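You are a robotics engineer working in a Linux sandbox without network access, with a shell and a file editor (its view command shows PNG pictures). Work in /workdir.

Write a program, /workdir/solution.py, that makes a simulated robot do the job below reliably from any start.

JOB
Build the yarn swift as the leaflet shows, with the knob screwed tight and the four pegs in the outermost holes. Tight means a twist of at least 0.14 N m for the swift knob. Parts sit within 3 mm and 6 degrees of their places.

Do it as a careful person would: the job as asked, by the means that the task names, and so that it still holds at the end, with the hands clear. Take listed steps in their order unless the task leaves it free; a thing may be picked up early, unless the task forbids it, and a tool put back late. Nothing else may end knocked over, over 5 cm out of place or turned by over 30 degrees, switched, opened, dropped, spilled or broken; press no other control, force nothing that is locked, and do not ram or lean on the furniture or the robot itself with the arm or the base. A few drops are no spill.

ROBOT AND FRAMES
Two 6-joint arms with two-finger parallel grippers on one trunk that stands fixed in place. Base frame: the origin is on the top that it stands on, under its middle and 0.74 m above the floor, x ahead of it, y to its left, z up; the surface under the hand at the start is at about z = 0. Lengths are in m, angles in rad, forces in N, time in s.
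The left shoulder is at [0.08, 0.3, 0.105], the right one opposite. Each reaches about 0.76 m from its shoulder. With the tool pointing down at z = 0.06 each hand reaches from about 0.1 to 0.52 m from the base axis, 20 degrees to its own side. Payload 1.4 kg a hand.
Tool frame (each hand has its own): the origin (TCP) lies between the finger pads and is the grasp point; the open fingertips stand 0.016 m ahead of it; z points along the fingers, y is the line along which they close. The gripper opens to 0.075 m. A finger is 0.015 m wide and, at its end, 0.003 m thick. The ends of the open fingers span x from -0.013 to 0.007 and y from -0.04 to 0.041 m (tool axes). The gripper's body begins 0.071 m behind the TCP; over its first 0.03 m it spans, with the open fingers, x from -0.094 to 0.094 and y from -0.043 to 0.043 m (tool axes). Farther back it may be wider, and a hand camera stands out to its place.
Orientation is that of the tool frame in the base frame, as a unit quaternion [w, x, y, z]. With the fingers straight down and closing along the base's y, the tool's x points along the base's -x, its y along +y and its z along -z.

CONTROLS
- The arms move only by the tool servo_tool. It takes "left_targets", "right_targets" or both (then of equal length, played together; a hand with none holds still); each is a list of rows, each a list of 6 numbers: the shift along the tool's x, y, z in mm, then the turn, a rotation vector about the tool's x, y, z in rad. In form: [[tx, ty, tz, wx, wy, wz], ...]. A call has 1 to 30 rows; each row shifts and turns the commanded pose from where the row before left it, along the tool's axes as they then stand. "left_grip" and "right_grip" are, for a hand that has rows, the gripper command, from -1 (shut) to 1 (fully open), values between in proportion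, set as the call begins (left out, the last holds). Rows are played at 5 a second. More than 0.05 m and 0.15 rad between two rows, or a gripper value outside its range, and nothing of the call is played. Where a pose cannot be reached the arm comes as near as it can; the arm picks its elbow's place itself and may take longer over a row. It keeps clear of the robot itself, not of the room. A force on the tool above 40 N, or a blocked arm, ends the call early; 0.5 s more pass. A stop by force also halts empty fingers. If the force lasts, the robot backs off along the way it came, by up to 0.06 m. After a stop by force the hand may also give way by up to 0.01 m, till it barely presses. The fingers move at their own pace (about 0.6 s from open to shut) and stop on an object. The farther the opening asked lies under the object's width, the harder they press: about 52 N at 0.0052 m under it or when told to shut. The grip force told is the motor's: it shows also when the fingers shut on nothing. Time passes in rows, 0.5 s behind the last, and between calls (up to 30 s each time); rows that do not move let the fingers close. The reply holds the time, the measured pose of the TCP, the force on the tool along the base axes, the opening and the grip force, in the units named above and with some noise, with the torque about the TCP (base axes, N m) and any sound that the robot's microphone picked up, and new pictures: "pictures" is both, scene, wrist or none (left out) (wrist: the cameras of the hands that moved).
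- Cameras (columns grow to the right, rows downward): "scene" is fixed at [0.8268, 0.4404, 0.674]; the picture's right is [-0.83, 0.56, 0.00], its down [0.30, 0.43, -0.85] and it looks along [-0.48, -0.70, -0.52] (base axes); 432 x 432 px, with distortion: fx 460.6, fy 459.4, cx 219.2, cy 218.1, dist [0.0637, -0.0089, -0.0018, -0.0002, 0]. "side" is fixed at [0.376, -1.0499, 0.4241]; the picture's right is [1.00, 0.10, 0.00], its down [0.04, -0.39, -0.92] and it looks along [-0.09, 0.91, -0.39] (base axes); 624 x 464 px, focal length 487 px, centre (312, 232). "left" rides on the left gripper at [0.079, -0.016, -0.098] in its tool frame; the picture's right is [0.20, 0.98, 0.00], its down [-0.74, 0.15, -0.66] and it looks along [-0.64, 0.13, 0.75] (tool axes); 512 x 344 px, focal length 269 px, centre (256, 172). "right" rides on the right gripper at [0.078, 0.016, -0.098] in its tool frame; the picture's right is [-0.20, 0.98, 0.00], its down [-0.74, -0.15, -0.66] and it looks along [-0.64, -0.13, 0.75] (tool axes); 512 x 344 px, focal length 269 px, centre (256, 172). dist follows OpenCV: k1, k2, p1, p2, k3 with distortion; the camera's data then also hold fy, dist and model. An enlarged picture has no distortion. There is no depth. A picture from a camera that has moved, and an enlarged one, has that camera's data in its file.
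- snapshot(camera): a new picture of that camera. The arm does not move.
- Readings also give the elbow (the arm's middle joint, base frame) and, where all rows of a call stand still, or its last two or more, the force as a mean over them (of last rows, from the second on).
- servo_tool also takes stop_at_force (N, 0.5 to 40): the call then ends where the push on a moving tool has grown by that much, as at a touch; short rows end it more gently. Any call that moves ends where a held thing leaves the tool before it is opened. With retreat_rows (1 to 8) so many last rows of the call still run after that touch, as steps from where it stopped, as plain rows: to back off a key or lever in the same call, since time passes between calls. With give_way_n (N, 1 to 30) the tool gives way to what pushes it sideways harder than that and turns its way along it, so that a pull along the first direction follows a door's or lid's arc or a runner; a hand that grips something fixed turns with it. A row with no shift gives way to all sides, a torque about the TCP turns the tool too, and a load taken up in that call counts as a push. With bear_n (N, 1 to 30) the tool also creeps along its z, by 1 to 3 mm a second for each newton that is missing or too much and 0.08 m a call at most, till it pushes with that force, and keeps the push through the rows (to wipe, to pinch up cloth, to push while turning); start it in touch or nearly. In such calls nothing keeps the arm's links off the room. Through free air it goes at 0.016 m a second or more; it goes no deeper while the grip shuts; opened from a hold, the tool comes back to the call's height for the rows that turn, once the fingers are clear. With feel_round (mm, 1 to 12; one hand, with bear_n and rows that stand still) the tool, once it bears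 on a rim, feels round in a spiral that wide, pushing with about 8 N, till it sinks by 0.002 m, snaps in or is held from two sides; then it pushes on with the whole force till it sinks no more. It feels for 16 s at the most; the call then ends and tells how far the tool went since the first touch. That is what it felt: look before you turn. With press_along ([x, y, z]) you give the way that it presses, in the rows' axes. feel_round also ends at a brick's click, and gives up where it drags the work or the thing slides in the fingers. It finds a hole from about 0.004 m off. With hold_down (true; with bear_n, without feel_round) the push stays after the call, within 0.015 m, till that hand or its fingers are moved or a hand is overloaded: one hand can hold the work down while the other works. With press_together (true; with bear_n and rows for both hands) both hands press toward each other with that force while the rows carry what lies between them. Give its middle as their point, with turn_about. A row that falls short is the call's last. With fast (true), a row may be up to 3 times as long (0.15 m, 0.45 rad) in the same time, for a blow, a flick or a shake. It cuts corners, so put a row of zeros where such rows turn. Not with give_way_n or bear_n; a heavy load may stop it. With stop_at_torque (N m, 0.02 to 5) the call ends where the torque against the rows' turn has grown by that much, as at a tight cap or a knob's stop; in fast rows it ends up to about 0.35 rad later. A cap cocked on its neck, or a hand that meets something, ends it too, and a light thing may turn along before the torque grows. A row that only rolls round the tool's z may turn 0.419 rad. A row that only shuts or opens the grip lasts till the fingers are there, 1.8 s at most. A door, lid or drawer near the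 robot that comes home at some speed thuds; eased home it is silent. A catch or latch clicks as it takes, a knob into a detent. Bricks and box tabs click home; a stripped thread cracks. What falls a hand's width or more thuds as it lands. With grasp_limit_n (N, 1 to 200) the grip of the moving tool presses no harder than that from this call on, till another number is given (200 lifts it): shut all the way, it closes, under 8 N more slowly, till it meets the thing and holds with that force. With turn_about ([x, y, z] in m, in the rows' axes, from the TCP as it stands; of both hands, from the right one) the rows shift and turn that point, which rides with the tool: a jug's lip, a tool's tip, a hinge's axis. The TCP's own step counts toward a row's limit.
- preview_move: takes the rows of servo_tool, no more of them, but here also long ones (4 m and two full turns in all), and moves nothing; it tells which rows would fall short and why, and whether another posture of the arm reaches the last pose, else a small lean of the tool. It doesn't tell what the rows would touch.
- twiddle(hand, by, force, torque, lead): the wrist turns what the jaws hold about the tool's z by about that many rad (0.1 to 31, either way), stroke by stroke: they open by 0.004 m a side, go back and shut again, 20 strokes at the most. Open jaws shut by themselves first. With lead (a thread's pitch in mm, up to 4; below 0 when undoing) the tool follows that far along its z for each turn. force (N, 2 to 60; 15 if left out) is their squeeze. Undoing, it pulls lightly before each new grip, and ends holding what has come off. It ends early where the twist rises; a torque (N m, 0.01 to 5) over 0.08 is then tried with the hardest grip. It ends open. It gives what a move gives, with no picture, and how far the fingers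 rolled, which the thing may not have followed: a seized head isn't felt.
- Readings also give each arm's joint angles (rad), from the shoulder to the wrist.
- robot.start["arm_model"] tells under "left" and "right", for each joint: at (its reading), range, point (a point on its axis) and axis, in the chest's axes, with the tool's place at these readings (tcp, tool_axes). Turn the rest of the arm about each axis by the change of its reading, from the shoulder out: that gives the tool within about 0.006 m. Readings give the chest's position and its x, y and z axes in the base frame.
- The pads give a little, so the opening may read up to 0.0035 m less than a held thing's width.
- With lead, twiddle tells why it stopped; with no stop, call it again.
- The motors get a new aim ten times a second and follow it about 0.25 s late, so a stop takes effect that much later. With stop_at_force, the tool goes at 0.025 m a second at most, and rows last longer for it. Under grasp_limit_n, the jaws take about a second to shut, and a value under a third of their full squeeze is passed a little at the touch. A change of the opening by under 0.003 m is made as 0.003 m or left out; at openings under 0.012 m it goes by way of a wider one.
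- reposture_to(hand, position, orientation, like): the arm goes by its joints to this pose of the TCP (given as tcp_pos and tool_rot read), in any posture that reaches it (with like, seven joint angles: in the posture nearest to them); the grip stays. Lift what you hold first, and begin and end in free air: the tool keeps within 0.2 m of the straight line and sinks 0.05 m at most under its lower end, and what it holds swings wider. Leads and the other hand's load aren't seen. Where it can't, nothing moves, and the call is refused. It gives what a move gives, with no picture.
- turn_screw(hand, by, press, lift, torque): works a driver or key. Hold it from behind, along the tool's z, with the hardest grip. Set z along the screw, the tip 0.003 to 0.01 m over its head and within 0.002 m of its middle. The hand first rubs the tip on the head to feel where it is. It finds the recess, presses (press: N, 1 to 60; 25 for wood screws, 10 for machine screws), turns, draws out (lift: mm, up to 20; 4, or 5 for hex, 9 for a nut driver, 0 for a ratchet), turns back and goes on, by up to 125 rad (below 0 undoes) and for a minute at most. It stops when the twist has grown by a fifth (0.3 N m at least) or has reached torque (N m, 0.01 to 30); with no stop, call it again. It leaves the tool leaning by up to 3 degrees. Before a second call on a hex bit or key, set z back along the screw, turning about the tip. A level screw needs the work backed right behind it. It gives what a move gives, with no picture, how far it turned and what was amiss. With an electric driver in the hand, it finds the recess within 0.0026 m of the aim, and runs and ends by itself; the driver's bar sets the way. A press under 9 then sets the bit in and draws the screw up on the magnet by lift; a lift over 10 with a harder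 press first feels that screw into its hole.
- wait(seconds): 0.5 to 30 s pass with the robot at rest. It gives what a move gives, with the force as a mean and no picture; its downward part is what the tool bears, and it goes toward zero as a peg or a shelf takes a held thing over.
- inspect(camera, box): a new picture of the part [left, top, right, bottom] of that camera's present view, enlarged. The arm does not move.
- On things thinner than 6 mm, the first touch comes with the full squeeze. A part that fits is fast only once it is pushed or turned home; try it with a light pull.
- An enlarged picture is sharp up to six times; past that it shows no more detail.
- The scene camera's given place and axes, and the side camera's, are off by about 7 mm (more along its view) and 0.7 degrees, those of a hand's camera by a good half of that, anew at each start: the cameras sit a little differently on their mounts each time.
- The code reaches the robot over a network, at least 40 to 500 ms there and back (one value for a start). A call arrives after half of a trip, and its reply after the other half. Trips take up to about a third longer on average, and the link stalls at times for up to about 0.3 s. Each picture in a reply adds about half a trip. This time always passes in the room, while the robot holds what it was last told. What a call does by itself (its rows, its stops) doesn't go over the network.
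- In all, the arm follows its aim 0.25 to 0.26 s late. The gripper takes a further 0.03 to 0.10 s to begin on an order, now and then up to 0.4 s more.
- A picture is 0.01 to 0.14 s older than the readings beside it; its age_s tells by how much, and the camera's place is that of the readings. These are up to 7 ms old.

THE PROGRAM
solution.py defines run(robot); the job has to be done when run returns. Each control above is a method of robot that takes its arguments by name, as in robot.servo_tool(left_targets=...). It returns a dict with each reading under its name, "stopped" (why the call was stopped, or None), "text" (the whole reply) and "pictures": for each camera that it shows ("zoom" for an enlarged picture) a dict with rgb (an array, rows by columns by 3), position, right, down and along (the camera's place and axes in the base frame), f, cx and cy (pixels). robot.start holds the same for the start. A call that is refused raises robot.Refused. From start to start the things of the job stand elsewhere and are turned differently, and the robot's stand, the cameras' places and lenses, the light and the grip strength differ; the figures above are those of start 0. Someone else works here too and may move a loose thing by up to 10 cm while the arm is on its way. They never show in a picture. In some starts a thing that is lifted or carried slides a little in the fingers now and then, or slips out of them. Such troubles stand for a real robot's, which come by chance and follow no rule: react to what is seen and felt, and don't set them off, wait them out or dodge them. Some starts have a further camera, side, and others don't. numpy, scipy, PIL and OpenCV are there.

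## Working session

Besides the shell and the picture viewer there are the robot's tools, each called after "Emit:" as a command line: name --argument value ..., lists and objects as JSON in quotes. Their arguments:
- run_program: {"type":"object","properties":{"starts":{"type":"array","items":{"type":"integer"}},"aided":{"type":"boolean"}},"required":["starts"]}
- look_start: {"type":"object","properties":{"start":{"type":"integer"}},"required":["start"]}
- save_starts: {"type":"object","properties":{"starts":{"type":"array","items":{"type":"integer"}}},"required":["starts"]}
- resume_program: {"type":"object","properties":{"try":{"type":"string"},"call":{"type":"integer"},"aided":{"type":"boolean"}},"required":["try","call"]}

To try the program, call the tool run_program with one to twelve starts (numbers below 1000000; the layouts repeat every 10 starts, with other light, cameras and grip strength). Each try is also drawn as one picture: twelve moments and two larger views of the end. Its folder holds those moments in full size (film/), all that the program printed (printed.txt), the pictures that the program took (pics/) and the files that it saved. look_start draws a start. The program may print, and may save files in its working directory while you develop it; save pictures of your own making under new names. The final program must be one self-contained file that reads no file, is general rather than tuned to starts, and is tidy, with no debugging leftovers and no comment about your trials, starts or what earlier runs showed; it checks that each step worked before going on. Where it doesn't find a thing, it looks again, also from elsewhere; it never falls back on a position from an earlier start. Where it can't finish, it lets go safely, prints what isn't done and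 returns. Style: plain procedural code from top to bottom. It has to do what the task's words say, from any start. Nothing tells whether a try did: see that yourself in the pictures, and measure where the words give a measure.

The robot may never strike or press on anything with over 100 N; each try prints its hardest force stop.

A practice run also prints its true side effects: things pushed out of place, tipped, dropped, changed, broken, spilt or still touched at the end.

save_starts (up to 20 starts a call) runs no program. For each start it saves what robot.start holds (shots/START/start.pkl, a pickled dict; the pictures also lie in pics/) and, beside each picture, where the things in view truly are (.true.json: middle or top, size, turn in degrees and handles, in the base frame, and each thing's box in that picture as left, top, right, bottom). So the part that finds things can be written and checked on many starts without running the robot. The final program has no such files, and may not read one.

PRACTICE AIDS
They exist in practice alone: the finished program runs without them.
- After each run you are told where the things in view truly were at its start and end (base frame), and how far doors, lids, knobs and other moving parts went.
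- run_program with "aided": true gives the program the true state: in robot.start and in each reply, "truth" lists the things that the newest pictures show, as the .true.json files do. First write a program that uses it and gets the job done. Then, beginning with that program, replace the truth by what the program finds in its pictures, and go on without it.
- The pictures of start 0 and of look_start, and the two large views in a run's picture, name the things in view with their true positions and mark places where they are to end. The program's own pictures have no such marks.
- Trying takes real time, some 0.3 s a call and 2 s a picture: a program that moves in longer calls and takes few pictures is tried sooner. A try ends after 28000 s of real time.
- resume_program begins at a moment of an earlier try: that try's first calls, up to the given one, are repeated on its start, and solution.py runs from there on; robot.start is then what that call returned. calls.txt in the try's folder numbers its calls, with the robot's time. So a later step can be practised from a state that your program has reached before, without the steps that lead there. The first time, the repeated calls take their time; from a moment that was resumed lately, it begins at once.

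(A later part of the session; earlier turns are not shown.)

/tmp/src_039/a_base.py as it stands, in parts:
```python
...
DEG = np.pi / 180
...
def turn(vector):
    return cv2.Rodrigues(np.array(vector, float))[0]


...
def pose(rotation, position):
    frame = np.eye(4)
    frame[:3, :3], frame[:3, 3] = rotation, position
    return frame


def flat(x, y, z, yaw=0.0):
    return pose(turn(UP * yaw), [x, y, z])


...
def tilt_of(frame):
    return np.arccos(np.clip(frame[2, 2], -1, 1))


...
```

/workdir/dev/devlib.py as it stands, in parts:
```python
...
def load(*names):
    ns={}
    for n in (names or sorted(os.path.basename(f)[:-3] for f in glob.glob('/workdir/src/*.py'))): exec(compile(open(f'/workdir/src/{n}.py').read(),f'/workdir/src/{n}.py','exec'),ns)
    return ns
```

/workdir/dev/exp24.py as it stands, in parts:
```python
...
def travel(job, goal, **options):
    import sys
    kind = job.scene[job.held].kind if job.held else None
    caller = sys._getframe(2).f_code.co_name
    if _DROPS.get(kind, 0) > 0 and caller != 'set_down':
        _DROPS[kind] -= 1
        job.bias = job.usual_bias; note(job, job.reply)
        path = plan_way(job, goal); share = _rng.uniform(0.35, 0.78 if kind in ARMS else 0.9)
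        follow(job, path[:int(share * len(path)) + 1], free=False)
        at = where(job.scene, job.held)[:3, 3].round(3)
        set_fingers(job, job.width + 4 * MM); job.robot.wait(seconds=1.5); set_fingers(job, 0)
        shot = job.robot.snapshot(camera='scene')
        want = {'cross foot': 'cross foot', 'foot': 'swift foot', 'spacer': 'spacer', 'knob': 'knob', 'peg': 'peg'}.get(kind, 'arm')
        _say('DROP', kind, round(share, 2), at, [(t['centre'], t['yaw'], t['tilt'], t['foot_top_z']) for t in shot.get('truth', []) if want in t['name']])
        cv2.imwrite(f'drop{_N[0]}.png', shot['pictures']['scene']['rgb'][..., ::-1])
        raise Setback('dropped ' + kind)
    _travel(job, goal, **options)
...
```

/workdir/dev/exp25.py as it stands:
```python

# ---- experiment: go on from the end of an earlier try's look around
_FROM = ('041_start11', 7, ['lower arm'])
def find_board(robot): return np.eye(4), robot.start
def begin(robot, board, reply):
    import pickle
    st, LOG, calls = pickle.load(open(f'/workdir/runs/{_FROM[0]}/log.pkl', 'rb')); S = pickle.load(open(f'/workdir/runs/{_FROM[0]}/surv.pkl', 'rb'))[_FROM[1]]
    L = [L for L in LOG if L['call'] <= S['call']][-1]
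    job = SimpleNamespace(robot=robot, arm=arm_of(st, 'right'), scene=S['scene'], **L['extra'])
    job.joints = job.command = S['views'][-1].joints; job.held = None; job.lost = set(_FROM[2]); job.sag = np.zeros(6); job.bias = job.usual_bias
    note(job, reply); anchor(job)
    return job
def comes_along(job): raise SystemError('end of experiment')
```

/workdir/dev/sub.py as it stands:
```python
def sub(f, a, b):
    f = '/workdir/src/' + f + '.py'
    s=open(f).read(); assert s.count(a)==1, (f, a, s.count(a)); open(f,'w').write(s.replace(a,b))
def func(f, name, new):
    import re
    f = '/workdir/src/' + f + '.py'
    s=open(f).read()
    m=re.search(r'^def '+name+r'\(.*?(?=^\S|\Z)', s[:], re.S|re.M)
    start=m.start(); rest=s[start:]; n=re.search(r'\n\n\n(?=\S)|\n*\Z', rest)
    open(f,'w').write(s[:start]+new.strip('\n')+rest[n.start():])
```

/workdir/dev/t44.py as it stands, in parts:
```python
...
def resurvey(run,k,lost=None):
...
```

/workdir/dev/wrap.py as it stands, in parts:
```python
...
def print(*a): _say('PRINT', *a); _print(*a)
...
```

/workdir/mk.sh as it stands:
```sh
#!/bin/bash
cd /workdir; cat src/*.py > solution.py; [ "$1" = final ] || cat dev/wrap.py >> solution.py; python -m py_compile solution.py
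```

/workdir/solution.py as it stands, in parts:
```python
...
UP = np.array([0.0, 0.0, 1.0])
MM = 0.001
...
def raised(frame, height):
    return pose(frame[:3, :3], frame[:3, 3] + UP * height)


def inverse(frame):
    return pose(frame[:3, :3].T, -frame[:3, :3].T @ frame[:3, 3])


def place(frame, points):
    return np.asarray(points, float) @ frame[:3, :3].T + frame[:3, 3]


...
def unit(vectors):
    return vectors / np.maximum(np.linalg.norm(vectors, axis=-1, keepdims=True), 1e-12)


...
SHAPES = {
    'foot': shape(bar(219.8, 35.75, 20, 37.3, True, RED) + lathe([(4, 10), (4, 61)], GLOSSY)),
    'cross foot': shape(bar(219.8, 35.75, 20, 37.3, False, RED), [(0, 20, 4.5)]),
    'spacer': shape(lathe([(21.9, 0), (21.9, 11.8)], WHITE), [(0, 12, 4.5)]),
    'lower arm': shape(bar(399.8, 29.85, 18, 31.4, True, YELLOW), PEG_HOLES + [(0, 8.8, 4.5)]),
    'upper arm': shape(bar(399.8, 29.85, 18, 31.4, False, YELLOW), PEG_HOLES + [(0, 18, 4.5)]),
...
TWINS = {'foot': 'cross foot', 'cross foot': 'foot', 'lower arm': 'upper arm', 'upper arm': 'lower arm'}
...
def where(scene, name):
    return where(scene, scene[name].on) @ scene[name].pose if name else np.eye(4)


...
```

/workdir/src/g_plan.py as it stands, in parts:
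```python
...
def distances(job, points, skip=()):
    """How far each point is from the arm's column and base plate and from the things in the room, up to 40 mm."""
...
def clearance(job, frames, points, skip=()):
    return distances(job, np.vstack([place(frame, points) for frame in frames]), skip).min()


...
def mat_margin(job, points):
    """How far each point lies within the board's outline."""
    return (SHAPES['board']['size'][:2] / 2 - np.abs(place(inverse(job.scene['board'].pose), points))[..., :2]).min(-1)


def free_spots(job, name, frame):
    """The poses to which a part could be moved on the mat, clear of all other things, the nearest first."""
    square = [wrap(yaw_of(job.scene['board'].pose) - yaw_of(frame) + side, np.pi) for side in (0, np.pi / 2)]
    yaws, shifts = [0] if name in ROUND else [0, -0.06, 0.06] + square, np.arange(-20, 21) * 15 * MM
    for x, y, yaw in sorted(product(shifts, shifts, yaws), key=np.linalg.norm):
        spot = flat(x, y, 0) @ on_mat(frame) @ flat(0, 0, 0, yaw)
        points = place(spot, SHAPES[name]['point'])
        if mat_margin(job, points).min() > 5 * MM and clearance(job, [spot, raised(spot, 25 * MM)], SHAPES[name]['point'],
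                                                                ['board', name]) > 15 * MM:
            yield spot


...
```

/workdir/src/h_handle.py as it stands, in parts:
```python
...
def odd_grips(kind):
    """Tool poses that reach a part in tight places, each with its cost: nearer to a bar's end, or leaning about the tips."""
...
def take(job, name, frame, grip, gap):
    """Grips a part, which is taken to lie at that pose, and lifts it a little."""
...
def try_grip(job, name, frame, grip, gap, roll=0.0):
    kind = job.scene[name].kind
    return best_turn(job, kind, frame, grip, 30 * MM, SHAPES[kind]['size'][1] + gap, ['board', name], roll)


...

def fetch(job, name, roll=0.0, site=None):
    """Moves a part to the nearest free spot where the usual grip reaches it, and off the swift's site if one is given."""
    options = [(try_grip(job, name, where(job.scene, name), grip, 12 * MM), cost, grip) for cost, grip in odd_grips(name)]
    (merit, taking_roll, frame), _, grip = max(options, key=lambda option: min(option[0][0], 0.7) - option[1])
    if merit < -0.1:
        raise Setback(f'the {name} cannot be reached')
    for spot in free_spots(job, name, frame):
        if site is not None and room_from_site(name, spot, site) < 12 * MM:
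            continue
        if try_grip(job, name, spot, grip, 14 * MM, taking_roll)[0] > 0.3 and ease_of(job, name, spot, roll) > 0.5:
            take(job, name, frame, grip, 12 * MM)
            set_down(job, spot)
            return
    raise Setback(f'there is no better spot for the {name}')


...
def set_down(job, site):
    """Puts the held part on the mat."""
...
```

```bash
cd /workdir && grep -v "^      weigh" runs/042_start11/log.txt | cut -c1-170 | head -40; grep "weigh lower" runs/042_start11/log.txt | awk '$5+0>50 || $6+0>50 || $7+0>50' | head
```

```text
SURVEY c 26 bias [ -0. -22.  35.  68. -18. -35.]
SURVEYED 29s [('board', None), ('foot', None), ('cross foot', 'foot'), ('spacer', 'foot'), ('rack', None), ('upper arm', None), ('knob', None), ('lower arm', None), ('peg
#0 c31 reach_round<tip_over<build [None] w74.6 F[-4. -1. -1.] g[ -0.    -2.39 -34.11  -0.35   0.22   0.27]  {'cross foot': (21, 0.08), 'spacer': (30, 0.53)}
#1 c33 reach_round<tip_over<build [None] w74.6 F[3. 0. 1.] g[  0.17   1.69 -16.14  -0.76   0.07  -0.13]  {'cross foot': (23, 0.08), 'spacer': (13, 0.35)}
SURVEY c 62 bias [  0. -12.  27.  72. -20. -36.]
SURVEYED 10s [('board', None), ('foot', None), ('cross foot', 'foot'), ('spacer', 'foot'), ('rack', None), ('upper arm', None), ('knob', None), ('lower arm', None), ('peg
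#2 c67 reach_round<take<pick [None] w49.7 F[-4. -1. -1.] g[ -5.15  -0.39 -33.8    0.15   0.45   0.38]  
#3 c69 reach_round<take<pick [None] w49.7 F[0. 1. 2.] g[ -3.05  -0.36 -20.26   0.21   0.31   0.07]  
#4 c72 take<pick<thread_on [None] w29.4 F[-1.  1.  4.] g[-0.84  0.37 -1.06  0.16 -0.19 -0.22]  
#5 c74 take<pick<thread_on [lower arm] w29.4 F[-0.  1. -4.] g[-1.05  0.28 -0.75  0.11 -0.3  -0.25]  
#6 c76 carry_to<thread_on<build [lower arm] w29.4 F[ 3. -1.  0.] [ 2.25 -0.49 42.81 -0.39 -0.34  0.25]  
#7 c78 push_in<thread_on<build [lower arm] w29.4 F[0. 0. 1.] [ 1.03  0.38 31.47  0.21 -0.1   0.21]  
#8 c80 aim_at<dip_into<push_in [lower arm] w29.4 F[-0.  0.  0.] [ 0.88  0.51 31.26  0.27 -0.04  0.25]  
#9 c82 aim_at<dip_into<push_in [lower arm] w29.4 F[-0.  0.  0.] [ 0.65  0.57 31.01  0.33 -0.04  0.25]  
#10 c84 aim_at<dip_into<push_in [lower arm] w29.4 F[-2.  1. -0.] [ 0.49  0.62 30.78  0.37 -0.03  0.21]  
#11 c86 aim_at<dip_into<push_in [lower arm] w29.4 F[-1.  2.  2.] [ 0.17 -0.04 30.59  0.32 -0.01  0.63]  
#12 c88 dip_into<push_in<thread_on [lower arm] w29.4 F[-2. -0. -0.] [-0.6  -0.43 23.21  1.8   1.78  0.45]  
#13 c90 lower<thread_on<build [lower arm] w29.4 F[ 3. -1.  1.] [ 1.06 -0.24 22.37  0.11 -0.43  0.33] try0 
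#14 c92 lower<thread_on<build [lower arm] w29.4 F[1. 2. 8.] [ 1.01 -0.12 19.67 -0.13 -0.07 -0.04] try0 
#15 c94 lower<thread_on<build [lower arm] w29.4 F[ 0.  1. -4.] [-0.34  0.35 19.94  0.26  0.07  0.16] try1 {'lower arm': (199, 0.59)}
#16 c96 lower<thread_on<build [lower arm] w29.4 F[ 0. -1.  0.] [ 0.86 -0.83 11.47  0.15  0.09  0.05] try1 {'lower arm': (194, 0.6)}
#17 c98 lower<thread_on<build [lower arm] w29.4 F[ 4. -0.  1.] [ 0.8  -0.54  4.7  -0.   -0.11 -0.06] try0 
#18 c100 lower<thread_on<build [lower arm] w29.4 F[-1. -1.  2.] [-0.43  0.37  0.25 -0.01 -0.08 -0.06] try0 {'upper arm': (49, 0.58), 'lower arm': (181, 0.57)}
#19 c103 let_go<thread_on<build [None] w43.4 F[ 1. -1. -3.]   
#20 c108 reach_round<take<pick [None] w49.4 F[-1.  0.  2.] g[ -1.79   1.95 -35.2   -0.23  -0.21  -0.02]  
#21 c110 reach_round<take<pick [None] w49.4 F[-1.  0.  1.] g[  0.42  -0.16 -19.22   0.04   0.02   0.16]  
#22 c113 take<pick<thread_on [None] w29.6 F[ 1. -0.  3.] g[ 0.41  0.11 -1.14 -0.04  0.01 -0.02]  
#23 c115 take<pick<thread_on [upper arm] w29.6 F[ 1.  0. -4.] g[ 0.26  0.08 -1.04 -0.03  0.03 -0.01]  
#24 c117 carry_to<thread_on<build [upper arm] w29.6 F[ 3. -1.  1.] [-0.41 -1.46 42.27 -0.07  0.07  0.16]  
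#25 c119 push_in<thread_on<build [upper arm] w29.6 F[-1. -2.  1.] [ 1.85  2.43 22.46 -0.   -0.03  0.02]  
#26 c121 aim_at<dip_into<push_in [upper arm] w29.6 F[ 3.  0. -0.] [ 0.39  0.6  22.6   0.19 -0.43 -0.17]  
#27 c123 dip_into<push_in<thread_on [upper arm] w29.6 F[ 0.  0. -0.] [-0.57 -0.37 14.72 -1.11  1.87 -0.44]  
#28 c125 lower<thread_on<build [upper arm] w29.6 F[ 3. -2.  0.] [ 1.03  0.68 13.75  0.09 -0.15 -0.04] try0 
#29 c127 lower<thread_on<build [upper arm] w29.6 F[-1.  0.  2.] [ 0.69  0.52  7.06 -0.13  0.44 -0.13] try0 
#30 c129 lower<thread_on<build [upper arm] w29.6 F[ 3. -0.  2.] [-0.03  1.04  0.61  0.11 -0.37  0.04] try0 
#31 c132 let_go<thread_on<build [None] w43.7 F[ 0. -0. -4.]   
#32 c137 reach_round<take<pick [None] w51.7 F[0. 0. 2.] g[  0.17   0.98 -33.86   0.55   0.07  -0.19]  
#33 c139 reach_round<take<pick [None] w51.7 F[-1. -0.  1.] g[  0.12  -0.37 -18.7    0.05   0.3   -0.07]  
#34 c142 take<pick<start_knob [None] w30.4 F[ 1. -1.  4.] g[ 0.21  0.11 -0.61 -0.12  0.34 -0.02]  
#35 c144 take<pick<start_knob [knob] w30.4 F[ 1. -1. -2.] g[ 0.95  0.26 -1.25 -0.07 -0.31 -0.02]  
      weigh lower arm as lower arm: 58% 640 at [ 317. -320.   32.] -98.2
      weigh lower arm as lower arm: 64% 918 at [ 321. -312.   27.] -98.7
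      weigh lower arm as lower arm: 53% 276 at [ 319. -310.   32.] -98.1
      weigh lower arm as lower arm: 59% 437 at [ 328. -261.   28.] -99.2
      weigh lower arm as lower arm: 56% 329 at [ 329. -261.   30.] -99.0
      weigh lower arm as lower arm: 70% 1408 at [ 314. -322.   33.] -97.7
      weigh lower arm as lower arm: 71% 1464 at [ 319. -284.   34.] -97.4
      weigh lower arm as lower arm: 64% 908 at [ 327. -232.   35.] -97.6
      weigh lower arm as lower arm: 52% 178 at [ 333. -237.   25.] -98.8
      weigh lower arm as lower arm: 98% 3580 at [ 341. -316.   23.] -98.8
```

View /workdir/runs/042_start11/film.png

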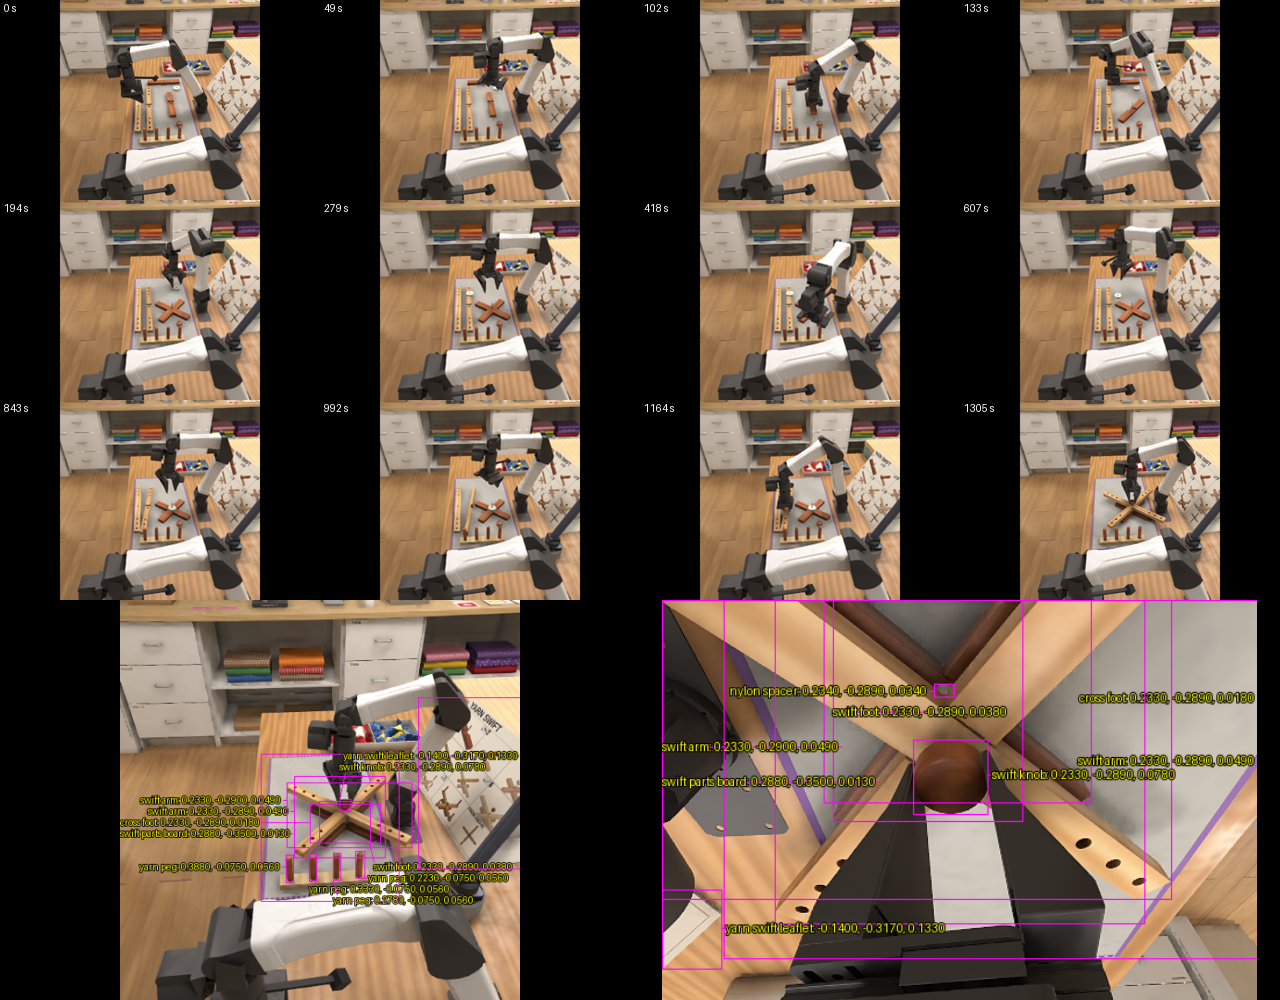

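```bash
cd /workdir && cp -r src /tmp/src_042 && sed -i "s/^_DROPS = .*/_DROPS = {'cross foot': 1, 'spacer': 1, 'lower arm': 1, 'upper arm': 1, 'knob': 1}/" dev/exp24.py && sed -i "s/0.78 if kind in ARMS else 0.9/0.7 if kind in TWINS else 0.9/" dev/exp24.py && cat src/*.py dev/exp24.py dev/wrap.py > solution.py
```

```text
(no output)
```

Emit:
run_program --starts '[12,13,14,15,16,17]' --aided true

```text
start 12: the program ran to its end; ended at 1434 s after 621 calls; force stops 0; side effects: sw knob is still touched; picture: runs/043_start12/film.png
truly, at the start (base frame, m): swift foot middle [0.233, -0.3, 0.038], turned 90.0 degrees; cross foot middle [0.258, -0.54, 0.018], turned -180.0 degrees; nylon spacer middle [0.178, -0.465, 0.014], turned -90.0 degrees; swift arm middle [0.363, -0.285, 0.017], turned 90.0 degrees; swift arm middle [0.426, -0.285, 0.017], turned 90.0 degrees; yarn peg middle [0.388, -0.025, 0.056], turned -90.0 degrees; yarn peg middle [0.333, -0.025, 0.056], turned -90.0 degrees; yarn peg middle [0.278, -0.025, 0.056], turned -90.0 degrees; yarn peg middle [0.223, -0.025, 0.056], turned -90.0 degrees; swift knob middle [0.208, -0.125, 0.02], turned -90.0 degrees; swift parts board middle [0.288, -0.3, 0.013], turned 90.0 degrees; crate sign middle [0.179, 0.09, -0.203], turned 90.0 degrees; cross wall middle [0.211, -0.07, -0.217], turned 90.0 degrees
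truly, at the end (base frame, m): swift foot middle [0.233, -0.313, 0.038], turned 131.0 degrees; cross foot middle [0.234, -0.313, 0.018], turned -139.0 degrees; nylon spacer middle [0.234, -0.313, 0.034], turned -28.0 degrees; swift arm middle [0.234, -0.313, 0.049], turned 136.0 degrees; swift arm middle [0.233, -0.313, 0.049], turned 46.0 degrees; yarn peg middle [0.388, -0.025, 0.056], turned -90.0 degrees; yarn peg middle [0.333, -0.025, 0.056], turned -90.0 degrees; yarn peg middle [0.278, -0.025, 0.056], turned -90.0 degrees; yarn peg middle [0.223, -0.025, 0.056], turned -90.0 degrees; swift knob middle [0.233, -0.314, 0.08], turned 64.0 degrees; swift parts board middle [0.288, -0.3, 0.013], turned 90.0 degrees; mast knob middle [0.168, -0.43, -0.244], turned -90.0 degrees; yarn swift leaflet middle [-0.143, -0.288, 0.133], turned 98.0 degrees; cross wall middle [0.211, -0.07, -0.217], turned 90.0 degrees; cross wall middle [0.179, -0.07, -0.217], turned 90.0 degrees; red napkin middle [0.155, -0.724, 0.022], its own corners [[0.244, -0.809, 0.019], [0.245, -0.644, 0.004], [0.076, -0.643, 0.031], [0.08, -0.809, 0.039]], 42% lying open
dropped cross foot
dropped spacer
dropped lower arm
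dropped upper arm
dropped knob
the knob is not in the fingers
SystemError: end of experiment

start 13: the program ran to its end; ended at 1300 s after 581 calls; force stops 0; side effects: sw knob is still touched; picture: runs/043_start13/film.png
truly, at the start (base frame, m): swift foot middle [0.233, -0.35, 0.038], turned 90.0 degrees; cross foot middle [0.258, -0.59, 0.018], turned 180.0 degrees; nylon spacer middle [0.178, -0.515, 0.014], turned -90.0 degrees; swift arm middle [0.363, -0.335, 0.017], turned 90.0 degrees; swift arm middle [0.426, -0.335, 0.017], turned 90.0 degrees; yarn peg middle [0.388, -0.075, 0.056], turned -90.0 degrees; yarn peg middle [0.333, -0.075, 0.056], turned -90.0 degrees; yarn peg middle [0.278, -0.075, 0.056], turned -90.0 degrees; yarn peg middle [0.223, -0.075, 0.056], turned -90.0 degrees; swift knob middle [0.208, -0.175, 0.02], turned -90.0 degrees; swift parts board middle [0.288, -0.35, 0.013], turned 90.0 degrees
truly, at the end (base frame, m): swift foot middle [0.237, -0.301, 0.039], turned 135.0 degrees; cross foot middle [0.238, -0.301, 0.018], turned -135.0 degrees; nylon spacer middle [0.238, -0.301, 0.034], turned -130.0 degrees; swift arm middle [0.237, -0.301, 0.049], turned 134.0 degrees; swift arm middle [0.237, -0.301, 0.049], turned 45.0 degrees; yarn peg middle [0.388, -0.075, 0.056], turned -90.0 degrees; yarn peg middle [0.333, -0.075, 0.056], turned -90.0 degrees; yarn peg middle [0.278, -0.075, 0.056], turned -90.0 degrees; yarn peg middle [0.223, -0.075, 0.056], turned -90.0 degrees; swift knob middle [0.237, -0.302, 0.078], turned 169.0 degrees; swift parts board middle [0.288, -0.35, 0.013], turned 90.0 degrees; yarn swift leaflet middle [-0.143, -0.297, 0.133], turned 96.0 degrees
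dropped cross foot
dropped spacer
dropped lower arm
dropped upper arm
dropped knob
SystemError: end of experiment

start 14: the program ran to its end; ended at 1513 s after 554 calls; force stops 0; side effects: none; picture: runs/043_start14/film.png
truly, at the start (base frame, m): swift foot middle [0.233, -0.3, 0.038], turned 90.0 degrees; cross foot middle [0.258, -0.54, 0.018], turned -180.0 degrees; nylon spacer middle [0.178, -0.465, 0.014], turned -90.0 degrees; swift arm middle [0.363, -0.285, 0.017], turned 90.0 degrees; swift arm middle [0.426, -0.285, 0.017], turned 90.0 degrees; yarn peg middle [0.388, -0.025, 0.056], turned -90.0 degrees; yarn peg middle [0.333, -0.025, 0.056], turned -90.0 degrees; yarn peg middle [0.278, -0.025, 0.056], turned -90.0 degrees; yarn peg middle [0.223, -0.025, 0.056], turned -90.0 degrees; swift knob middle [0.208, -0.125, 0.02], turned -90.0 degrees; swift parts board middle [0.288, -0.3, 0.013], turned 90.0 degrees; crate sign middle [0.179, 0.09, -0.203], turned 90.0 degrees; cross wall middle [0.211, -0.07, -0.217], turned 90.0 degrees
truly, at the end (base frame, m): swift foot middle [0.234, -0.287, 0.038], turned 49.0 degrees; cross foot middle [0.234, -0.287, 0.018], turned 139.0 degrees; nylon spacer middle [0.235, -0.288, 0.034], turned 121.0 degrees; swift arm middle [0.351, -0.289, 0.025], turned 85.0 degrees; swift arm middle [0.426, -0.285, 0.017], turned 90.0 degrees; yarn peg middle [0.388, -0.025, 0.056], turned -90.0 degrees; yarn peg middle [0.333, -0.025, 0.056], turned -90.0 degrees; yarn peg middle [0.278, -0.025, 0.056], turned -90.0 degrees; yarn peg middle [0.223, -0.025, 0.056], turned -90.0 degrees; swift knob middle [0.208, -0.125, 0.02], turned -90.0 degrees; swift parts board middle [0.288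, -0.3, 0.013], turned 90.0 degrees; yarn swift leaflet middle [-0.139, -0.277, 0.133], turned 91.0 degrees; crate sign middle [0.179, 0.09, -0.203], turned 90.0 degrees
the foot is not where it was
dropped cross foot
the cross foot is not where it was
dropped spacer
dropped lower arm
the lower arm cannot be reached
the lower arm cannot be reached
the lower arm cannot be reached
the lower arm cannot be reached
the lower arm cannot be reached
the lower arm cannot be reached
not done: the lower arm is not on the swift; the upper arm is not on the swift; the knob is not on the swift; the peg 1 is not on the swift; the peg 2 is not on the swift; the peg 3 is not on the swift; the peg 4 is not on the swift; the knob is not tight

start 15: the program ran to its end; ended at 2045 s after 859 calls; force stops 0; side effects: sw knob is still touched; picture: runs/043_start15/film.png
truly, at the start (base frame, m): swift foot middle [0.233, -0.3, 0.038], turned 90.0 degrees; cross foot middle [0.258, -0.54, 0.018], turned 180.0 degrees; nylon spacer middle [0.178, -0.465, 0.014], turned -90.0 degrees; swift arm middle [0.363, -0.285, 0.017], turned 90.0 degrees; swift arm middle [0.426, -0.285, 0.017], turned 90.0 degrees; yarn peg middle [0.388, -0.025, 0.056], turned -90.0 degrees; yarn peg middle [0.333, -0.025, 0.056], turned -90.0 degrees; yarn peg middle [0.278, -0.025, 0.056], turned -90.0 degrees; yarn peg middle [0.223, -0.025, 0.056], turned -90.0 degrees; swift knob middle [0.208, -0.125, 0.02], turned -90.0 degrees; swift parts board middle [0.288, -0.3, 0.013], turned 90.0 degrees
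truly, at the end (base frame, m): swift foot middle [0.238, -0.297, 0.038], turned 45.0 degrees; cross foot middle [0.238, -0.297, 0.018], turned 136.0 degrees; nylon spacer middle [0.237, -0.297, 0.034], turned -39.0 degrees; swift arm middle [0.237, -0.297, 0.049], turned 47.0 degrees; swift arm middle [0.238, -0.297, 0.049], turned 138.0 degrees; yarn peg middle [0.388, -0.025, 0.056], turned -90.0 degrees; yarn peg middle [0.333, -0.025, 0.056], turned -90.0 degrees; yarn peg middle [0.278, -0.025, 0.056], turned -90.0 degrees; yarn peg middle [0.223, -0.025, 0.056], turned -90.0 degrees; swift knob middle [0.238, -0.297, 0.078], turned -156.0 degrees; swift parts board middle [0.288, -0.3, 0.013], turned 90.0 degrees; yarn swift leaflet middle [-0.142, -0.312, 0.133], turned 91.0 degrees; red napkin middle [0.155, -0.724, 0.022], its own corners [[0.244, -0.809, 0.019], [0.245, -0.644, 0.004], [0.076, -0.643, 0.031], [0.08, -0.809, 0.039]], 42% lying open
the foot is not where it was
dropped cross foot
dropped spacer
dropped lower arm
dropped upper arm
dropped knob
the knob cannot be reached
the knob is not in the fingers
SystemError: end of experiment

start 16: the program ran to its end; ended at 2062 s after 761 calls; force stops 0; side effects: sw knob is still touched; picture: runs/043_start16/film.png
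truly, at the start (base frame, m): swift foot middle [0.233, -0.35, 0.038], turned 90.0 degrees; cross foot middle [0.258, -0.59, 0.018], turned -180.0 degrees; nylon spacer middle [0.178, -0.515, 0.014], turned -90.0 degrees; swift arm middle [0.363, -0.335, 0.017], turned 90.0 degrees; swift arm middle [0.426, -0.335, 0.017], turned 90.0 degrees; yarn peg middle [0.388, -0.075, 0.056], turned -90.0 degrees; yarn peg middle [0.333, -0.075, 0.056], turned -90.0 degrees; yarn peg middle [0.278, -0.075, 0.056], turned -90.0 degrees; yarn peg middle [0.223, -0.075, 0.056], turned -90.0 degrees; swift knob middle [0.208, -0.175, 0.02], turned -90.0 degrees; swift parts board middle [0.288, -0.35, 0.013], turned 90.0 degrees
truly, at the end (base frame, m): swift foot middle [0.233, -0.287, 0.038], turned 141.0 degrees; cross foot middle [0.233, -0.287, 0.018], turned -130.0 degrees; nylon spacer middle [0.233, -0.287, 0.034], turned -21.0 degrees; swift arm middle [0.233, -0.286, 0.049], turned 136.0 degrees; swift arm middle [0.233, -0.286, 0.049], turned 46.0 degrees; yarn peg middle [0.388, -0.075, 0.056], turned -90.0 degrees; yarn peg middle [0.333, -0.075, 0.056], turned -92.0 degrees; yarn peg middle [0.278, -0.075, 0.056], turned -90.0 degrees; yarn peg middle [0.223, -0.075, 0.056], turned -90.0 degrees; swift knob middle [0.233, -0.287, 0.078], turned -169.0 degrees; swift parts board middle [0.288, -0.35, 0.013], turned 90.0 degrees; yarn swift leaflet middle [-0.141, -0.301, 0.133], turned 92.0 degrees
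dropped cross foot
dropped spacer
dropped lower arm
dropped upper arm
there is no better spot for the upper arm
there is no better spot for the upper arm
there is no better spot for the upper arm
there is no better spot for the upper arm
dropped knob
the knob is not to be seen
SystemError: end of experiment

start 17: the program ran to its end; ended at 1542 s after 546 calls; force stops 0; side effects: none; picture: runs/043_start17/film.png
truly, at the start (base frame, m): swift foot middle [0.233, -0.3, 0.038], turned 90.0 degrees; cross foot middle [0.258, -0.54, 0.018], turned 180.0 degrees; nylon spacer middle [0.178, -0.465, 0.014], turned -90.0 degrees; swift arm middle [0.363, -0.285, 0.017], turned 90.0 degrees; swift arm middle [0.426, -0.285, 0.017], turned 90.0 degrees; yarn peg middle [0.388, -0.025, 0.056], turned -90.0 degrees; yarn peg middle [0.333, -0.025, 0.056], turned -90.0 degrees; yarn peg middle [0.278, -0.025, 0.056], turned -90.0 degrees; yarn peg middle [0.223, -0.025, 0.056], turned -90.0 degrees; swift knob middle [0.208, -0.125, 0.02], turned -90.0 degrees; swift parts board middle [0.288, -0.3, 0.013], turned 90.0 degrees
truly, at the end (base frame, m): swift foot middle [0.235, -0.283, 0.038], turned 50.0 degrees; cross foot middle [0.234, -0.283, 0.018], turned 140.0 degrees; nylon spacer middle [0.234, -0.283, 0.034], turned -12.0 degrees; swift arm middle [0.352, -0.289, 0.025], turned 84.0 degrees; swift arm middle [0.426, -0.285, 0.017], turned 90.0 degrees; yarn peg middle [0.388, -0.025, 0.056], turned -90.0 degrees; yarn peg middle [0.333, -0.025, 0.056], turned -90.0 degrees; yarn peg middle [0.278, -0.025, 0.056], turned -90.0 degrees; yarn peg middle [0.223, -0.025, 0.056], turned -90.0 degrees; swift knob middle [0.208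, -0.125, 0.02], turned -90.0 degrees; swift parts board middle [0.288, -0.3, 0.013], turned 90.0 degrees; yarn swift leaflet middle [-0.137, -0.278, 0.133], turned 82.0 degrees
dropped cross foot
the cross foot is not where it was
dropped spacer
dropped lower arm
the lower arm cannot be reached
the lower arm cannot be reached
the lower arm cannot be reached
the lower arm cannot be reached
the lower arm cannot be reached
the lower arm cannot be reached
the lower arm cannot be reached
not done: the lower arm is not on the swift; the upper arm is not on the swift; the knob is not on the swift; the peg 1 is not on the swift; the peg 2 is not on the swift; the peg 3 is not on the swift; the peg 4 is not on the swift; the knob is not tight
```

```bash
cd /workdir && for s in 12 13 14 15 16 17; do echo == $s; grep "DROP" runs/043_start$s/log.txt | cut -c1-200; done; grep -n "SURVEY\|PRINT" runs/043_start14/log.txt | cut -c1-60 | head -30
```

```text
== 12
DROP cross foot 0.64 [ 0.26 -0.36  0.08] [([0.265, -0.365, 0.035], -152.0, 171, [0.008, 0.062])]
DROP spacer 0.38 [ 0.19 -0.44  0.09] [([0.192, -0.446, 0.014], -83.0, 0, [0.008, 0.02])]
DROP lower arm 0.52 [ 0.31 -0.29  0.09] [([0.322, -0.298, 0.035], 102.0, 5, [0.008, 0.061]), ([0.426, -0.285, 0.017], 90.0, 180, [0.008, 0.026])]
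DROP upper arm 0.52 [ 0.36 -0.3   0.08] [([0.234, -0.316, 0.052], 129.0, 8, [0.016, 0.087]), ([0.37, -0.305, 0.038], 78.0, 165, [0.008, 0.068])]
DROP knob 0.7 [ 0.24 -0.27  0.08] [([0.153, -0.169, 0.02], 176.0, 180, [0.008, 0.031]), ([0.168, -0.43, -0.244], -90.0, 0, [-0.252, -0.236])]
== 13
DROP cross foot 0.69 [ 0.27 -0.36  0.08] [([0.266, -0.367, 0.035], -147.0, 171, [0.008, 0.062])]
DROP spacer 0.78 [ 0.24 -0.31  0.09] [([0.236, -0.387, 0.014], -160.0, 0, [0.008, 0.02])]
DROP lower arm 0.59 [ 0.31 -0.31  0.08] [([0.313, -0.309, 0.037], 114.0, 0, [0.028, 0.046]), ([0.426, -0.335, 0.017], 90.0, 180, [0.008, 0.026])]
DROP upper arm 0.62 [ 0.33 -0.32  0.08] [([0.238, -0.3, 0.052], 134.0, 7, [0.017, 0.086]), ([0.329, -0.316, 0.051], 70.0, 165, [0.008, 0.094])]
DROP knob 0.49 [ 0.23 -0.23  0.08] [([0.223, -0.229, 0.02], -66.0, 0, [0.008, 0.031])]
== 14
DROP cross foot 0.67 [ 0.26 -0.35  0.08] [([0.26, -0.357, 0.037], 152.0, 179, [0.026, 0.049])]
DROP spacer 0.89 [ 0.24 -0.29  0.09] [([0.257, -0.394, 0.014], 89.0, 180, [0.008, 0.02])]
DROP lower arm 0.46 [ 0.34 -0.28  0.08] [([0.365, -0.29, 0.023], 84.0, 90, [0.008, 0.038]), ([0.426, -0.285, 0.017], 90.0, 180, [0.008, 0.026])]
== 15
DROP cross foot 0.59 [ 0.27 -0.41  0.08] [([0.267, -0.408, 0.037], 162.0, 179, [0.026, 0.048])]
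DROP spacer 0.4 [ 0.2  -0.44  0.09] [([0.196, -0.441, 0.014], -83.0, 0, [0.008, 0.02])]
DROP lower arm 0.67 [ 0.28 -0.3   0.08] [([0.279, -0.297, 0.037], 65.0, 0, [0.028, 0.046]), ([0.426, -0.285, 0.017], 90.0, 180, [0.008, 0.026])]
DROP upper arm 0.58 [ 0.34 -0.29  0.09] [([0.239, -0.297, 0.052], 46.0, 8, [0.017, 0.087]), ([0.345, -0.285, 0.047], 105.0, 165, [0.008, 0.085])]
DROP knob 0.67 [ 0.24 -0.26  0.08] [([0.197, -0.208, 0.024], 71.0, 92, [0.001, 0.047])]
== 16
DROP cross foot 0.46 [ 0.3  -0.47  0.07] [([0.291, -0.465, 0.034], -164.0, 178, [0.02, 0.048])]
DROP spacer 0.76 [ 0.25 -0.32  0.09] [([0.243, -0.316, 0.034], -33.0, 0, [0.028, 0.04])]
DROP lower arm 0.37 [ 0.36 -0.33  0.08] [([0.351, -0.331, 0.017], 94.0, 0, [0.008, 0.026]), ([0.426, -0.335, 0.017], 90.0, 180, [0.008, 0.026])]
DROP upper arm 0.57 [ 0.35 -0.31  0.09] [([0.233, -0.286, 0.052], 139.0, 8, [0.016, 0.087]), ([0.354, -0.312, 0.046], 80.0, 165, [0.008, 0.083])]
DROP knob 0.73 [ 0.24 -0.27  0.09] [([0.231, -0.269, 0.071], -40.0, 11, [0.056, 0.087])]
== 17
DROP cross foot 0.67 [ 0.25 -0.37  0.08] [([0.259, -0.366, 0.037], 156.0, 179, [0.026, 0.049])]
DROP spacer 0.77 [ 0.23 -0.31  0.09] [([0.24, -0.31, 0.034], -48.0, 0, [0.028, 0.04])]
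DROP lower arm 0.48 [ 0.33 -0.29  0.08] [([0.352, -0.289, 0.025], 84.0, 45, [0.008, 0.042]), ([0.426, -0.285, 0.017], 90.0, 180, [0.008, 0.026])]
1:SURVEY c 25 bias [ -0.  -9.   1. -26. -21.  30.]
17:SURVEYED 15s [('board', None), ('lower arm', None), ('upp
19:PRINT the foot is not where it was
20:SURVEY c 57 bias [  0.  -2.  -8. -21. -22.  37.]
36:SURVEYED 13s [('board', None), ('rack', None), ('lower ar
50:PRINT dropped cross foot
51:SURVEY c 120 bias [ -0. -12.   3. -28. -22.  35.]
73:SURVEYED 17s [('board', None), ('rack', None), ('lower ar
79:PRINT the cross foot is not where it was
83:SURVEY c 169 bias [  0.  -5.  -5. -23. -22.  38.]
105:SURVEYED 15s [('board', None), ('rack', None), ('lower a
113:SURVEY c 213 bias [ -0. -11.   2. -26. -21.  33.]
129:SURVEYED 11s [('board', None), ('rack', None), ('lower a
156:PRINT dropped spacer
157:SURVEY c 300 bias [ -0.  -7.  -1. -26. -23.  32.]
171:SURVEYED 11s [('board', None), ('foot', None), ('cross f
197:PRINT dropped lower arm
198:SURVEY c 387 bias [  0.  -8.  -1. -27. -21.  41.]
258:SURVEYED 35s [('board', None), ('foot', None), ('cross f
261:SURVEY c 422 bias [ -1. -16.   5. -27. -24.  31.]
323:SURVEYED 37s [('board', None), ('foot', None), ('cross f
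324:PRINT the lower arm cannot be reached
325:SURVEY c 448 bias [  1.  -0.  -7. -24. -21.  33.]
387:SURVEYED 36s [('board', None), ('foot', None), ('cross f
388:PRINT the lower arm cannot be reached
389:SURVEY c 474 bias [  0.  -4.  -6. -23. -20.  37.]
452:SURVEYED 38s [('board', None), ('foot', None), ('cross f
453:PRINT the lower arm cannot be reached
454:SURVEY c 500 bias [ -1. -17.   6. -27. -23.  33.]
516:SURVEYED 39s [('board', None), ('foot', None), ('cross f
```

```bash
cd /workdir && ./mk.sh && cat > dev/t45.py <<'EOF'
import sys; sys.path.insert(0,'/workdir/dev')
import t44
from t44 import *
t44.VERB=False
job,S=resurvey(sys.argv[1],int(sys.argv[2]))
name=sys.argv[3]
p=job.scene[name].pose; print(p.round(3), tilt_of(p)/DEG)
pickle.dump(job,open('/tmp/job.pkl','wb'))
for roll in (-40,-25,-15,0,15,25,40):
    out=[]
    for cost,grip in odd_grips(name):
        about=flat(0,0,0.009)@pose(turn([roll*DEG,0,0]),[0,0,0])@flat(0,0,-0.009)
        out.append(try_grip(job,name,p,about@grip,0.012)[0])
    print(roll,np.array(out))
EOF
grep -n "SURVEY c\|PRINT" runs/043_start17/log.txt | cut -c1-60 | head -12; python dev/t45.py 043_start17 6 'lower arm'
```

```text
1:SURVEY c 25 bias [  0. -12.  18.  17.  -3. -60.]
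31:PRINT dropped cross foot
32:SURVEY c 88 bias [ -0. -10.  16.  19.  -4. -60.]
60:PRINT the cross foot is not where it was
64:SURVEY c 135 bias [  0. -16.  21.  17.  -3. -58.]
93:SURVEY c 179 bias [  0. -10.  14.  21.  -1. -57.]
134:PRINT dropped spacer
135:SURVEY c 262 bias [ -0. -15.  19.  19.  -2. -62.]
162:SURVEY c 306 bias [ -0. -17.  20.  21.  -4. -62.]
200:PRINT dropped lower arm
201:SURVEY c 388 bias [  0. -12.  18.  17.  -4. -58.]
263:PRINT the lower arm cannot be reached
32 s [('board', None), ('foot', None), ('cross foot', 'foot'), ('spacer', 'foot'), ('rack', None), ('upper arm', None), ('knob', None), ('lower arm', None), ('peg 1', 'rack'), ('peg 2', 'rack'), ('peg 3', 'rack'), ('peg 4', 'rack')]
[[ 0.1 -0.7  0.7  0.3]
 [ 1.   0.1 -0.1 -0.3]
 [ 0.   0.7  0.7  0. ]
 [ 0.   0.   0.   1. ]] 46.27703418848337
-40 [1.  1.  1.  1.  1.  1.  0.6 1.  1.  1.  1.  1.  0.2 0.9 1.  1.  1.  1. ]
-25 [-9.  -0.1  0.2  0.5  0.7  0.8 -9.  -0.4  0.   0.4  0.7  1.  -9.  -9.  -0.2  0.3  0.7  1. ]
-15 [-9.  -9.  -9.  -9.  -9.  -9.  -9.  -9.  -9.  -9.  -9.  -0.4 -9.  -9.  -9.  -9.  -9.  -0.3]
0 [-9 -9 -9 -9 -9 -9 -9 -9 -9 -9 -9 -9 -9 -9 -9 -9 -9 -9]
15 [-9 -9 -9 -9 -9 -9 -9 -9 -9 -9 -9 -9 -9 -9 -9 -9 -9 -9]
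25 [ 0.3  0.4  0.6  0.6  0.4  0.2  0.1  0.  -0.  -0.1 -0.  -0.  -0.2  0.1  0.3  0.5  0.6  0.6]
40 [-0.1  0.2  0.3  0.4  0.5  0.7 -0.2 -0.3 -0.3 -0.5 -0.5 -0.5  1.   1.   1.   1.   0.9  0.8]
```

```bash
cd /workdir && python - <<'EOF'
import sys; sys.path.insert(0,'dev')
from sub import *
sub('src/h_handle.py','''def fetch(job, name, roll=0.0, site=None):
    """Moves a part to the nearest free spot where the usual grip reaches it, and off the swift's site if one is given."""
    options = [(try_grip(job, name, where(job.scene, name), grip, 12 * MM), cost, grip) for cost, grip in odd_grips(name)]
''','''def levelled(name, frame):
    """The pose of a bar if it were rolled upright about its length, with its underside as low as it is."""
    size, across = SHAPES[name]['size'], unit(np.cross(UP, frame[:3, 0]))
    up = np.cross(frame[:3, 0], across)
    depth = np.abs(up @ frame[:3, 1:3]) @ size[1:] / 2
    return pose(np.c_[frame[:3, 0], across, up], place(frame, UP * size[2] / 2) - up * depth)


def fetch(job, name, roll=0.0, site=None):
    """Moves a part to the nearest free spot where the usual grip reaches it, and off the swift's site if one is given.

    A bar that leans is carried as it leans, and falls upright when it is let go."""
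    lies = where(job.scene, name)
    level = levelled(name, lies) if name in TWINS else lies
    options = [(try_grip(job, name, level, grip, 12 * MM), cost, grip) for cost, grip in odd_grips(name)]
''')
sub('src/h_handle.py','''            take(job, name, frame, grip, 12 * MM)
            set_down(job, spot)
''','''            take(job, name, lies, inverse(lies) @ frame @ grip, 12 * MM)
            set_down(job, spot @ inverse(frame) @ lies)
''')
sub('src/g_plan.py','''        if mat_margin(job, points).min() > 5 * MM and clearance(job, [spot, raised(spot, 25 * MM)], SHAPES[name]['point'],
                                                                ['board', name]) > 15 * MM:
            yield spot''','''        on_board = mat_margin(job, points).min() > 5 * MM
        if on_board and distances(job, np.vstack([points, points + UP * 25 * MM]), ['board', name]).min() > 10 * MM:
            yield spot''')
EOF
sed -i "s/^_FROM = .*/_FROM = ('043_start17', 6, ['lower arm'])/" dev/exp25.py; cat src/*.py dev/exp25.py dev/wrap.py > solution.py; python - <<'EOF'
import pickle
S=pickle.load(open('/workdir/runs/043_start17/surv.pkl','rb'))
print([(i,s['call']) for i,s in enumerate(S)])
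EOF
```

```text
[(0, 25), (1, 88), (2, 135), (3, 179), (4, 262), (5, 306), (6, 388), (7, 414), (8, 440), (9, 466), (10, 492), (11, 518), (12, 544)]Traceback (most recent call last):
  File "<stdin>", line 3, in <module>
  File "/workdir/dev/sub.py", line 3, in sub
    s=open(f).read(); assert s.count(a)==1, (f, a, s.count(a)); open(f,'w').write(s.replace(a,b))
      ~~~~^^^
FileNotFoundError: [Errno 2] No such file or directory: '/workdir/src/src/h_handle.py.py'
```

Emit:
resume_program --try "043_start17" --call 388 --aided true

```text
start 17: the program ran to its end; ended at 1705 s after 210 calls; force stops 0; side effects: none; picture: runs/044_start17/film.png
truly, at the start (base frame, m): swift foot middle [0.233, -0.3, 0.038], turned 90.0 degrees; cross foot middle [0.258, -0.54, 0.018], turned 180.0 degrees; nylon spacer middle [0.178, -0.465, 0.014], turned -90.0 degrees; swift arm middle [0.363, -0.285, 0.017], turned 90.0 degrees; swift arm middle [0.426, -0.285, 0.017], turned 90.0 degrees; yarn peg middle [0.388, -0.025, 0.056], turned -90.0 degrees; yarn peg middle [0.333, -0.025, 0.056], turned -90.0 degrees; yarn peg middle [0.278, -0.025, 0.056], turned -90.0 degrees; yarn peg middle [0.223, -0.025, 0.056], turned -90.0 degrees; swift knob middle [0.208, -0.125, 0.02], turned -90.0 degrees; swift parts board middle [0.288, -0.3, 0.013], turned 90.0 degrees
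truly, at the end (base frame, m): swift foot middle [0.235, -0.283, 0.038], turned 50.0 degrees; cross foot middle [0.234, -0.283, 0.018], turned 140.0 degrees; nylon spacer middle [0.234, -0.283, 0.034], turned -12.0 degrees; swift arm middle [0.352, -0.289, 0.025], turned 84.0 degrees; swift arm middle [0.426, -0.285, 0.017], turned 90.0 degrees; yarn peg middle [0.388, -0.025, 0.056], turned -90.0 degrees; yarn peg middle [0.333, -0.025, 0.056], turned -90.0 degrees; yarn peg middle [0.278, -0.025, 0.056], turned -90.0 degrees; yarn peg middle [0.223, -0.025, 0.056], turned -90.0 degrees; swift knob middle [0.208, -0.125, 0.02], turned -90.0 degrees; swift parts board middle [0.288, -0.3, 0.013], turned 90.0 degrees; yarn swift leaflet middle [-0.137, -0.278, 0.133], turned 82.0 degrees
the lower arm cannot be reached
the lower arm cannot be reached
the lower arm cannot be reached
the lower arm cannot be reached
the lower arm cannot be reached
the lower arm cannot be reached
the lower arm cannot be reached
the lower arm cannot be reached
not done: the lower arm is not on the swift; the upper arm is not on the swift; the knob is not on the swift; the peg 1 is not on the swift; the peg 2 is not on the swift; the peg 3 is not on the swift; the peg 4 is not on the swift; the knob is not tight
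```

```bash
cd /workdir && python - <<'EOF'
import sys; sys.path.insert(0,'dev')
from sub import *
sub('h_handle','''def fetch(job, name, roll=0.0, site=None):
    """Moves a part to the nearest free spot where the usual grip reaches it, and off the swift's site if one is given."""
    options = [(try_grip(job, name, where(job.scene, name), grip, 12 * MM), cost, grip) for cost, grip in odd_grips(name)]
''','''def levelled(name, frame):
    """The pose of a bar if it were rolled upright about its length, with its underside as low as it is."""
    size, across = SHAPES[name]['size'], unit(np.cross(UP, frame[:3, 0]))
    up = np.cross(frame[:3, 0], across)
    depth = np.abs(up @ frame[:3, 1:3]) @ size[1:] / 2
    return pose(np.c_[frame[:3, 0], across, up], place(frame, UP * size[2] / 2) - up * depth)


def fetch(job, name, roll=0.0, site=None):
    """Moves a part to the nearest free spot where the usual grip reaches it, and off the swift's site if one is given.

    A bar that leans is carried as it leans, and falls upright when it is let go."""
    lies = where(job.scene, name)
    level = levelled(name, lies) if name in TWINS else lies
    options = [(try_grip(job, name, level, grip, 12 * MM), cost, grip) for cost, grip in odd_grips(name)]
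''')
sub('h_handle','''            take(job, name, frame, grip, 12 * MM)
            set_down(job, spot)
''','''            take(job, name, lies, inverse(lies) @ frame @ grip, 12 * MM)
            set_down(job, spot @ inverse(frame) @ lies)
''')
sub('g_plan','''        if mat_margin(job, points).min() > 5 * MM and clearance(job, [spot, raised(spot, 25 * MM)], SHAPES[name]['point'],
                                                                ['board', name]) > 15 * MM:
            yield spot''','''        on_board = mat_margin(job, points).min() > 5 * MM
        if on_board and distances(job, np.vstack([points, points + UP * 25 * MM]), ['board', name]).min() > 10 * MM:
            yield spot''')
EOF
cat src/*.py dev/exp25.py dev/wrap.py > solution.py; grep -c levelled solution.py
```

```text
2
```

Emit:
resume_program --try "043_start17" --call 388 --aided true

```text
start 17: the program ran to its end; ended at 1352 s after 198 calls; force stops 0; side effects: sw knob is still touched; picture: runs/045_start17/film.png
truly, at the start (base frame, m): swift foot middle [0.233, -0.3, 0.038], turned 90.0 degrees; cross foot middle [0.258, -0.54, 0.018], turned 180.0 degrees; nylon spacer middle [0.178, -0.465, 0.014], turned -90.0 degrees; swift arm middle [0.363, -0.285, 0.017], turned 90.0 degrees; swift arm middle [0.426, -0.285, 0.017], turned 90.0 degrees; yarn peg middle [0.388, -0.025, 0.056], turned -90.0 degrees; yarn peg middle [0.333, -0.025, 0.056], turned -90.0 degrees; yarn peg middle [0.278, -0.025, 0.056], turned -90.0 degrees; yarn peg middle [0.223, -0.025, 0.056], turned -90.0 degrees; swift knob middle [0.208, -0.125, 0.02], turned -90.0 degrees; swift parts board middle [0.288, -0.3, 0.013], turned 90.0 degrees
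truly, at the end (base frame, m): swift foot middle [0.234, -0.283, 0.038], turned 49.0 degrees; cross foot middle [0.234, -0.282, 0.018], turned 139.0 degrees; nylon spacer middle [0.234, -0.283, 0.034], turned -12.0 degrees; swift arm middle [0.233, -0.283, 0.049], turned 49.0 degrees; swift arm middle [0.234, -0.283, 0.049], turned 139.0 degrees; yarn peg middle [0.388, -0.025, 0.056], turned -90.0 degrees; yarn peg middle [0.333, -0.025, 0.056], turned -90.0 degrees; yarn peg middle [0.278, -0.025, 0.056], turned -90.0 degrees; yarn peg middle [0.223, -0.025, 0.056], turned -90.0 degrees; swift knob middle [0.234, -0.283, 0.078], turned 144.0 degrees; swift parts board middle [0.288, -0.3, 0.013], turned 90.0 degrees; yarn swift leaflet middle [-0.137, -0.278, 0.133], turned 82.0 degrees
SystemError: end of experiment
```

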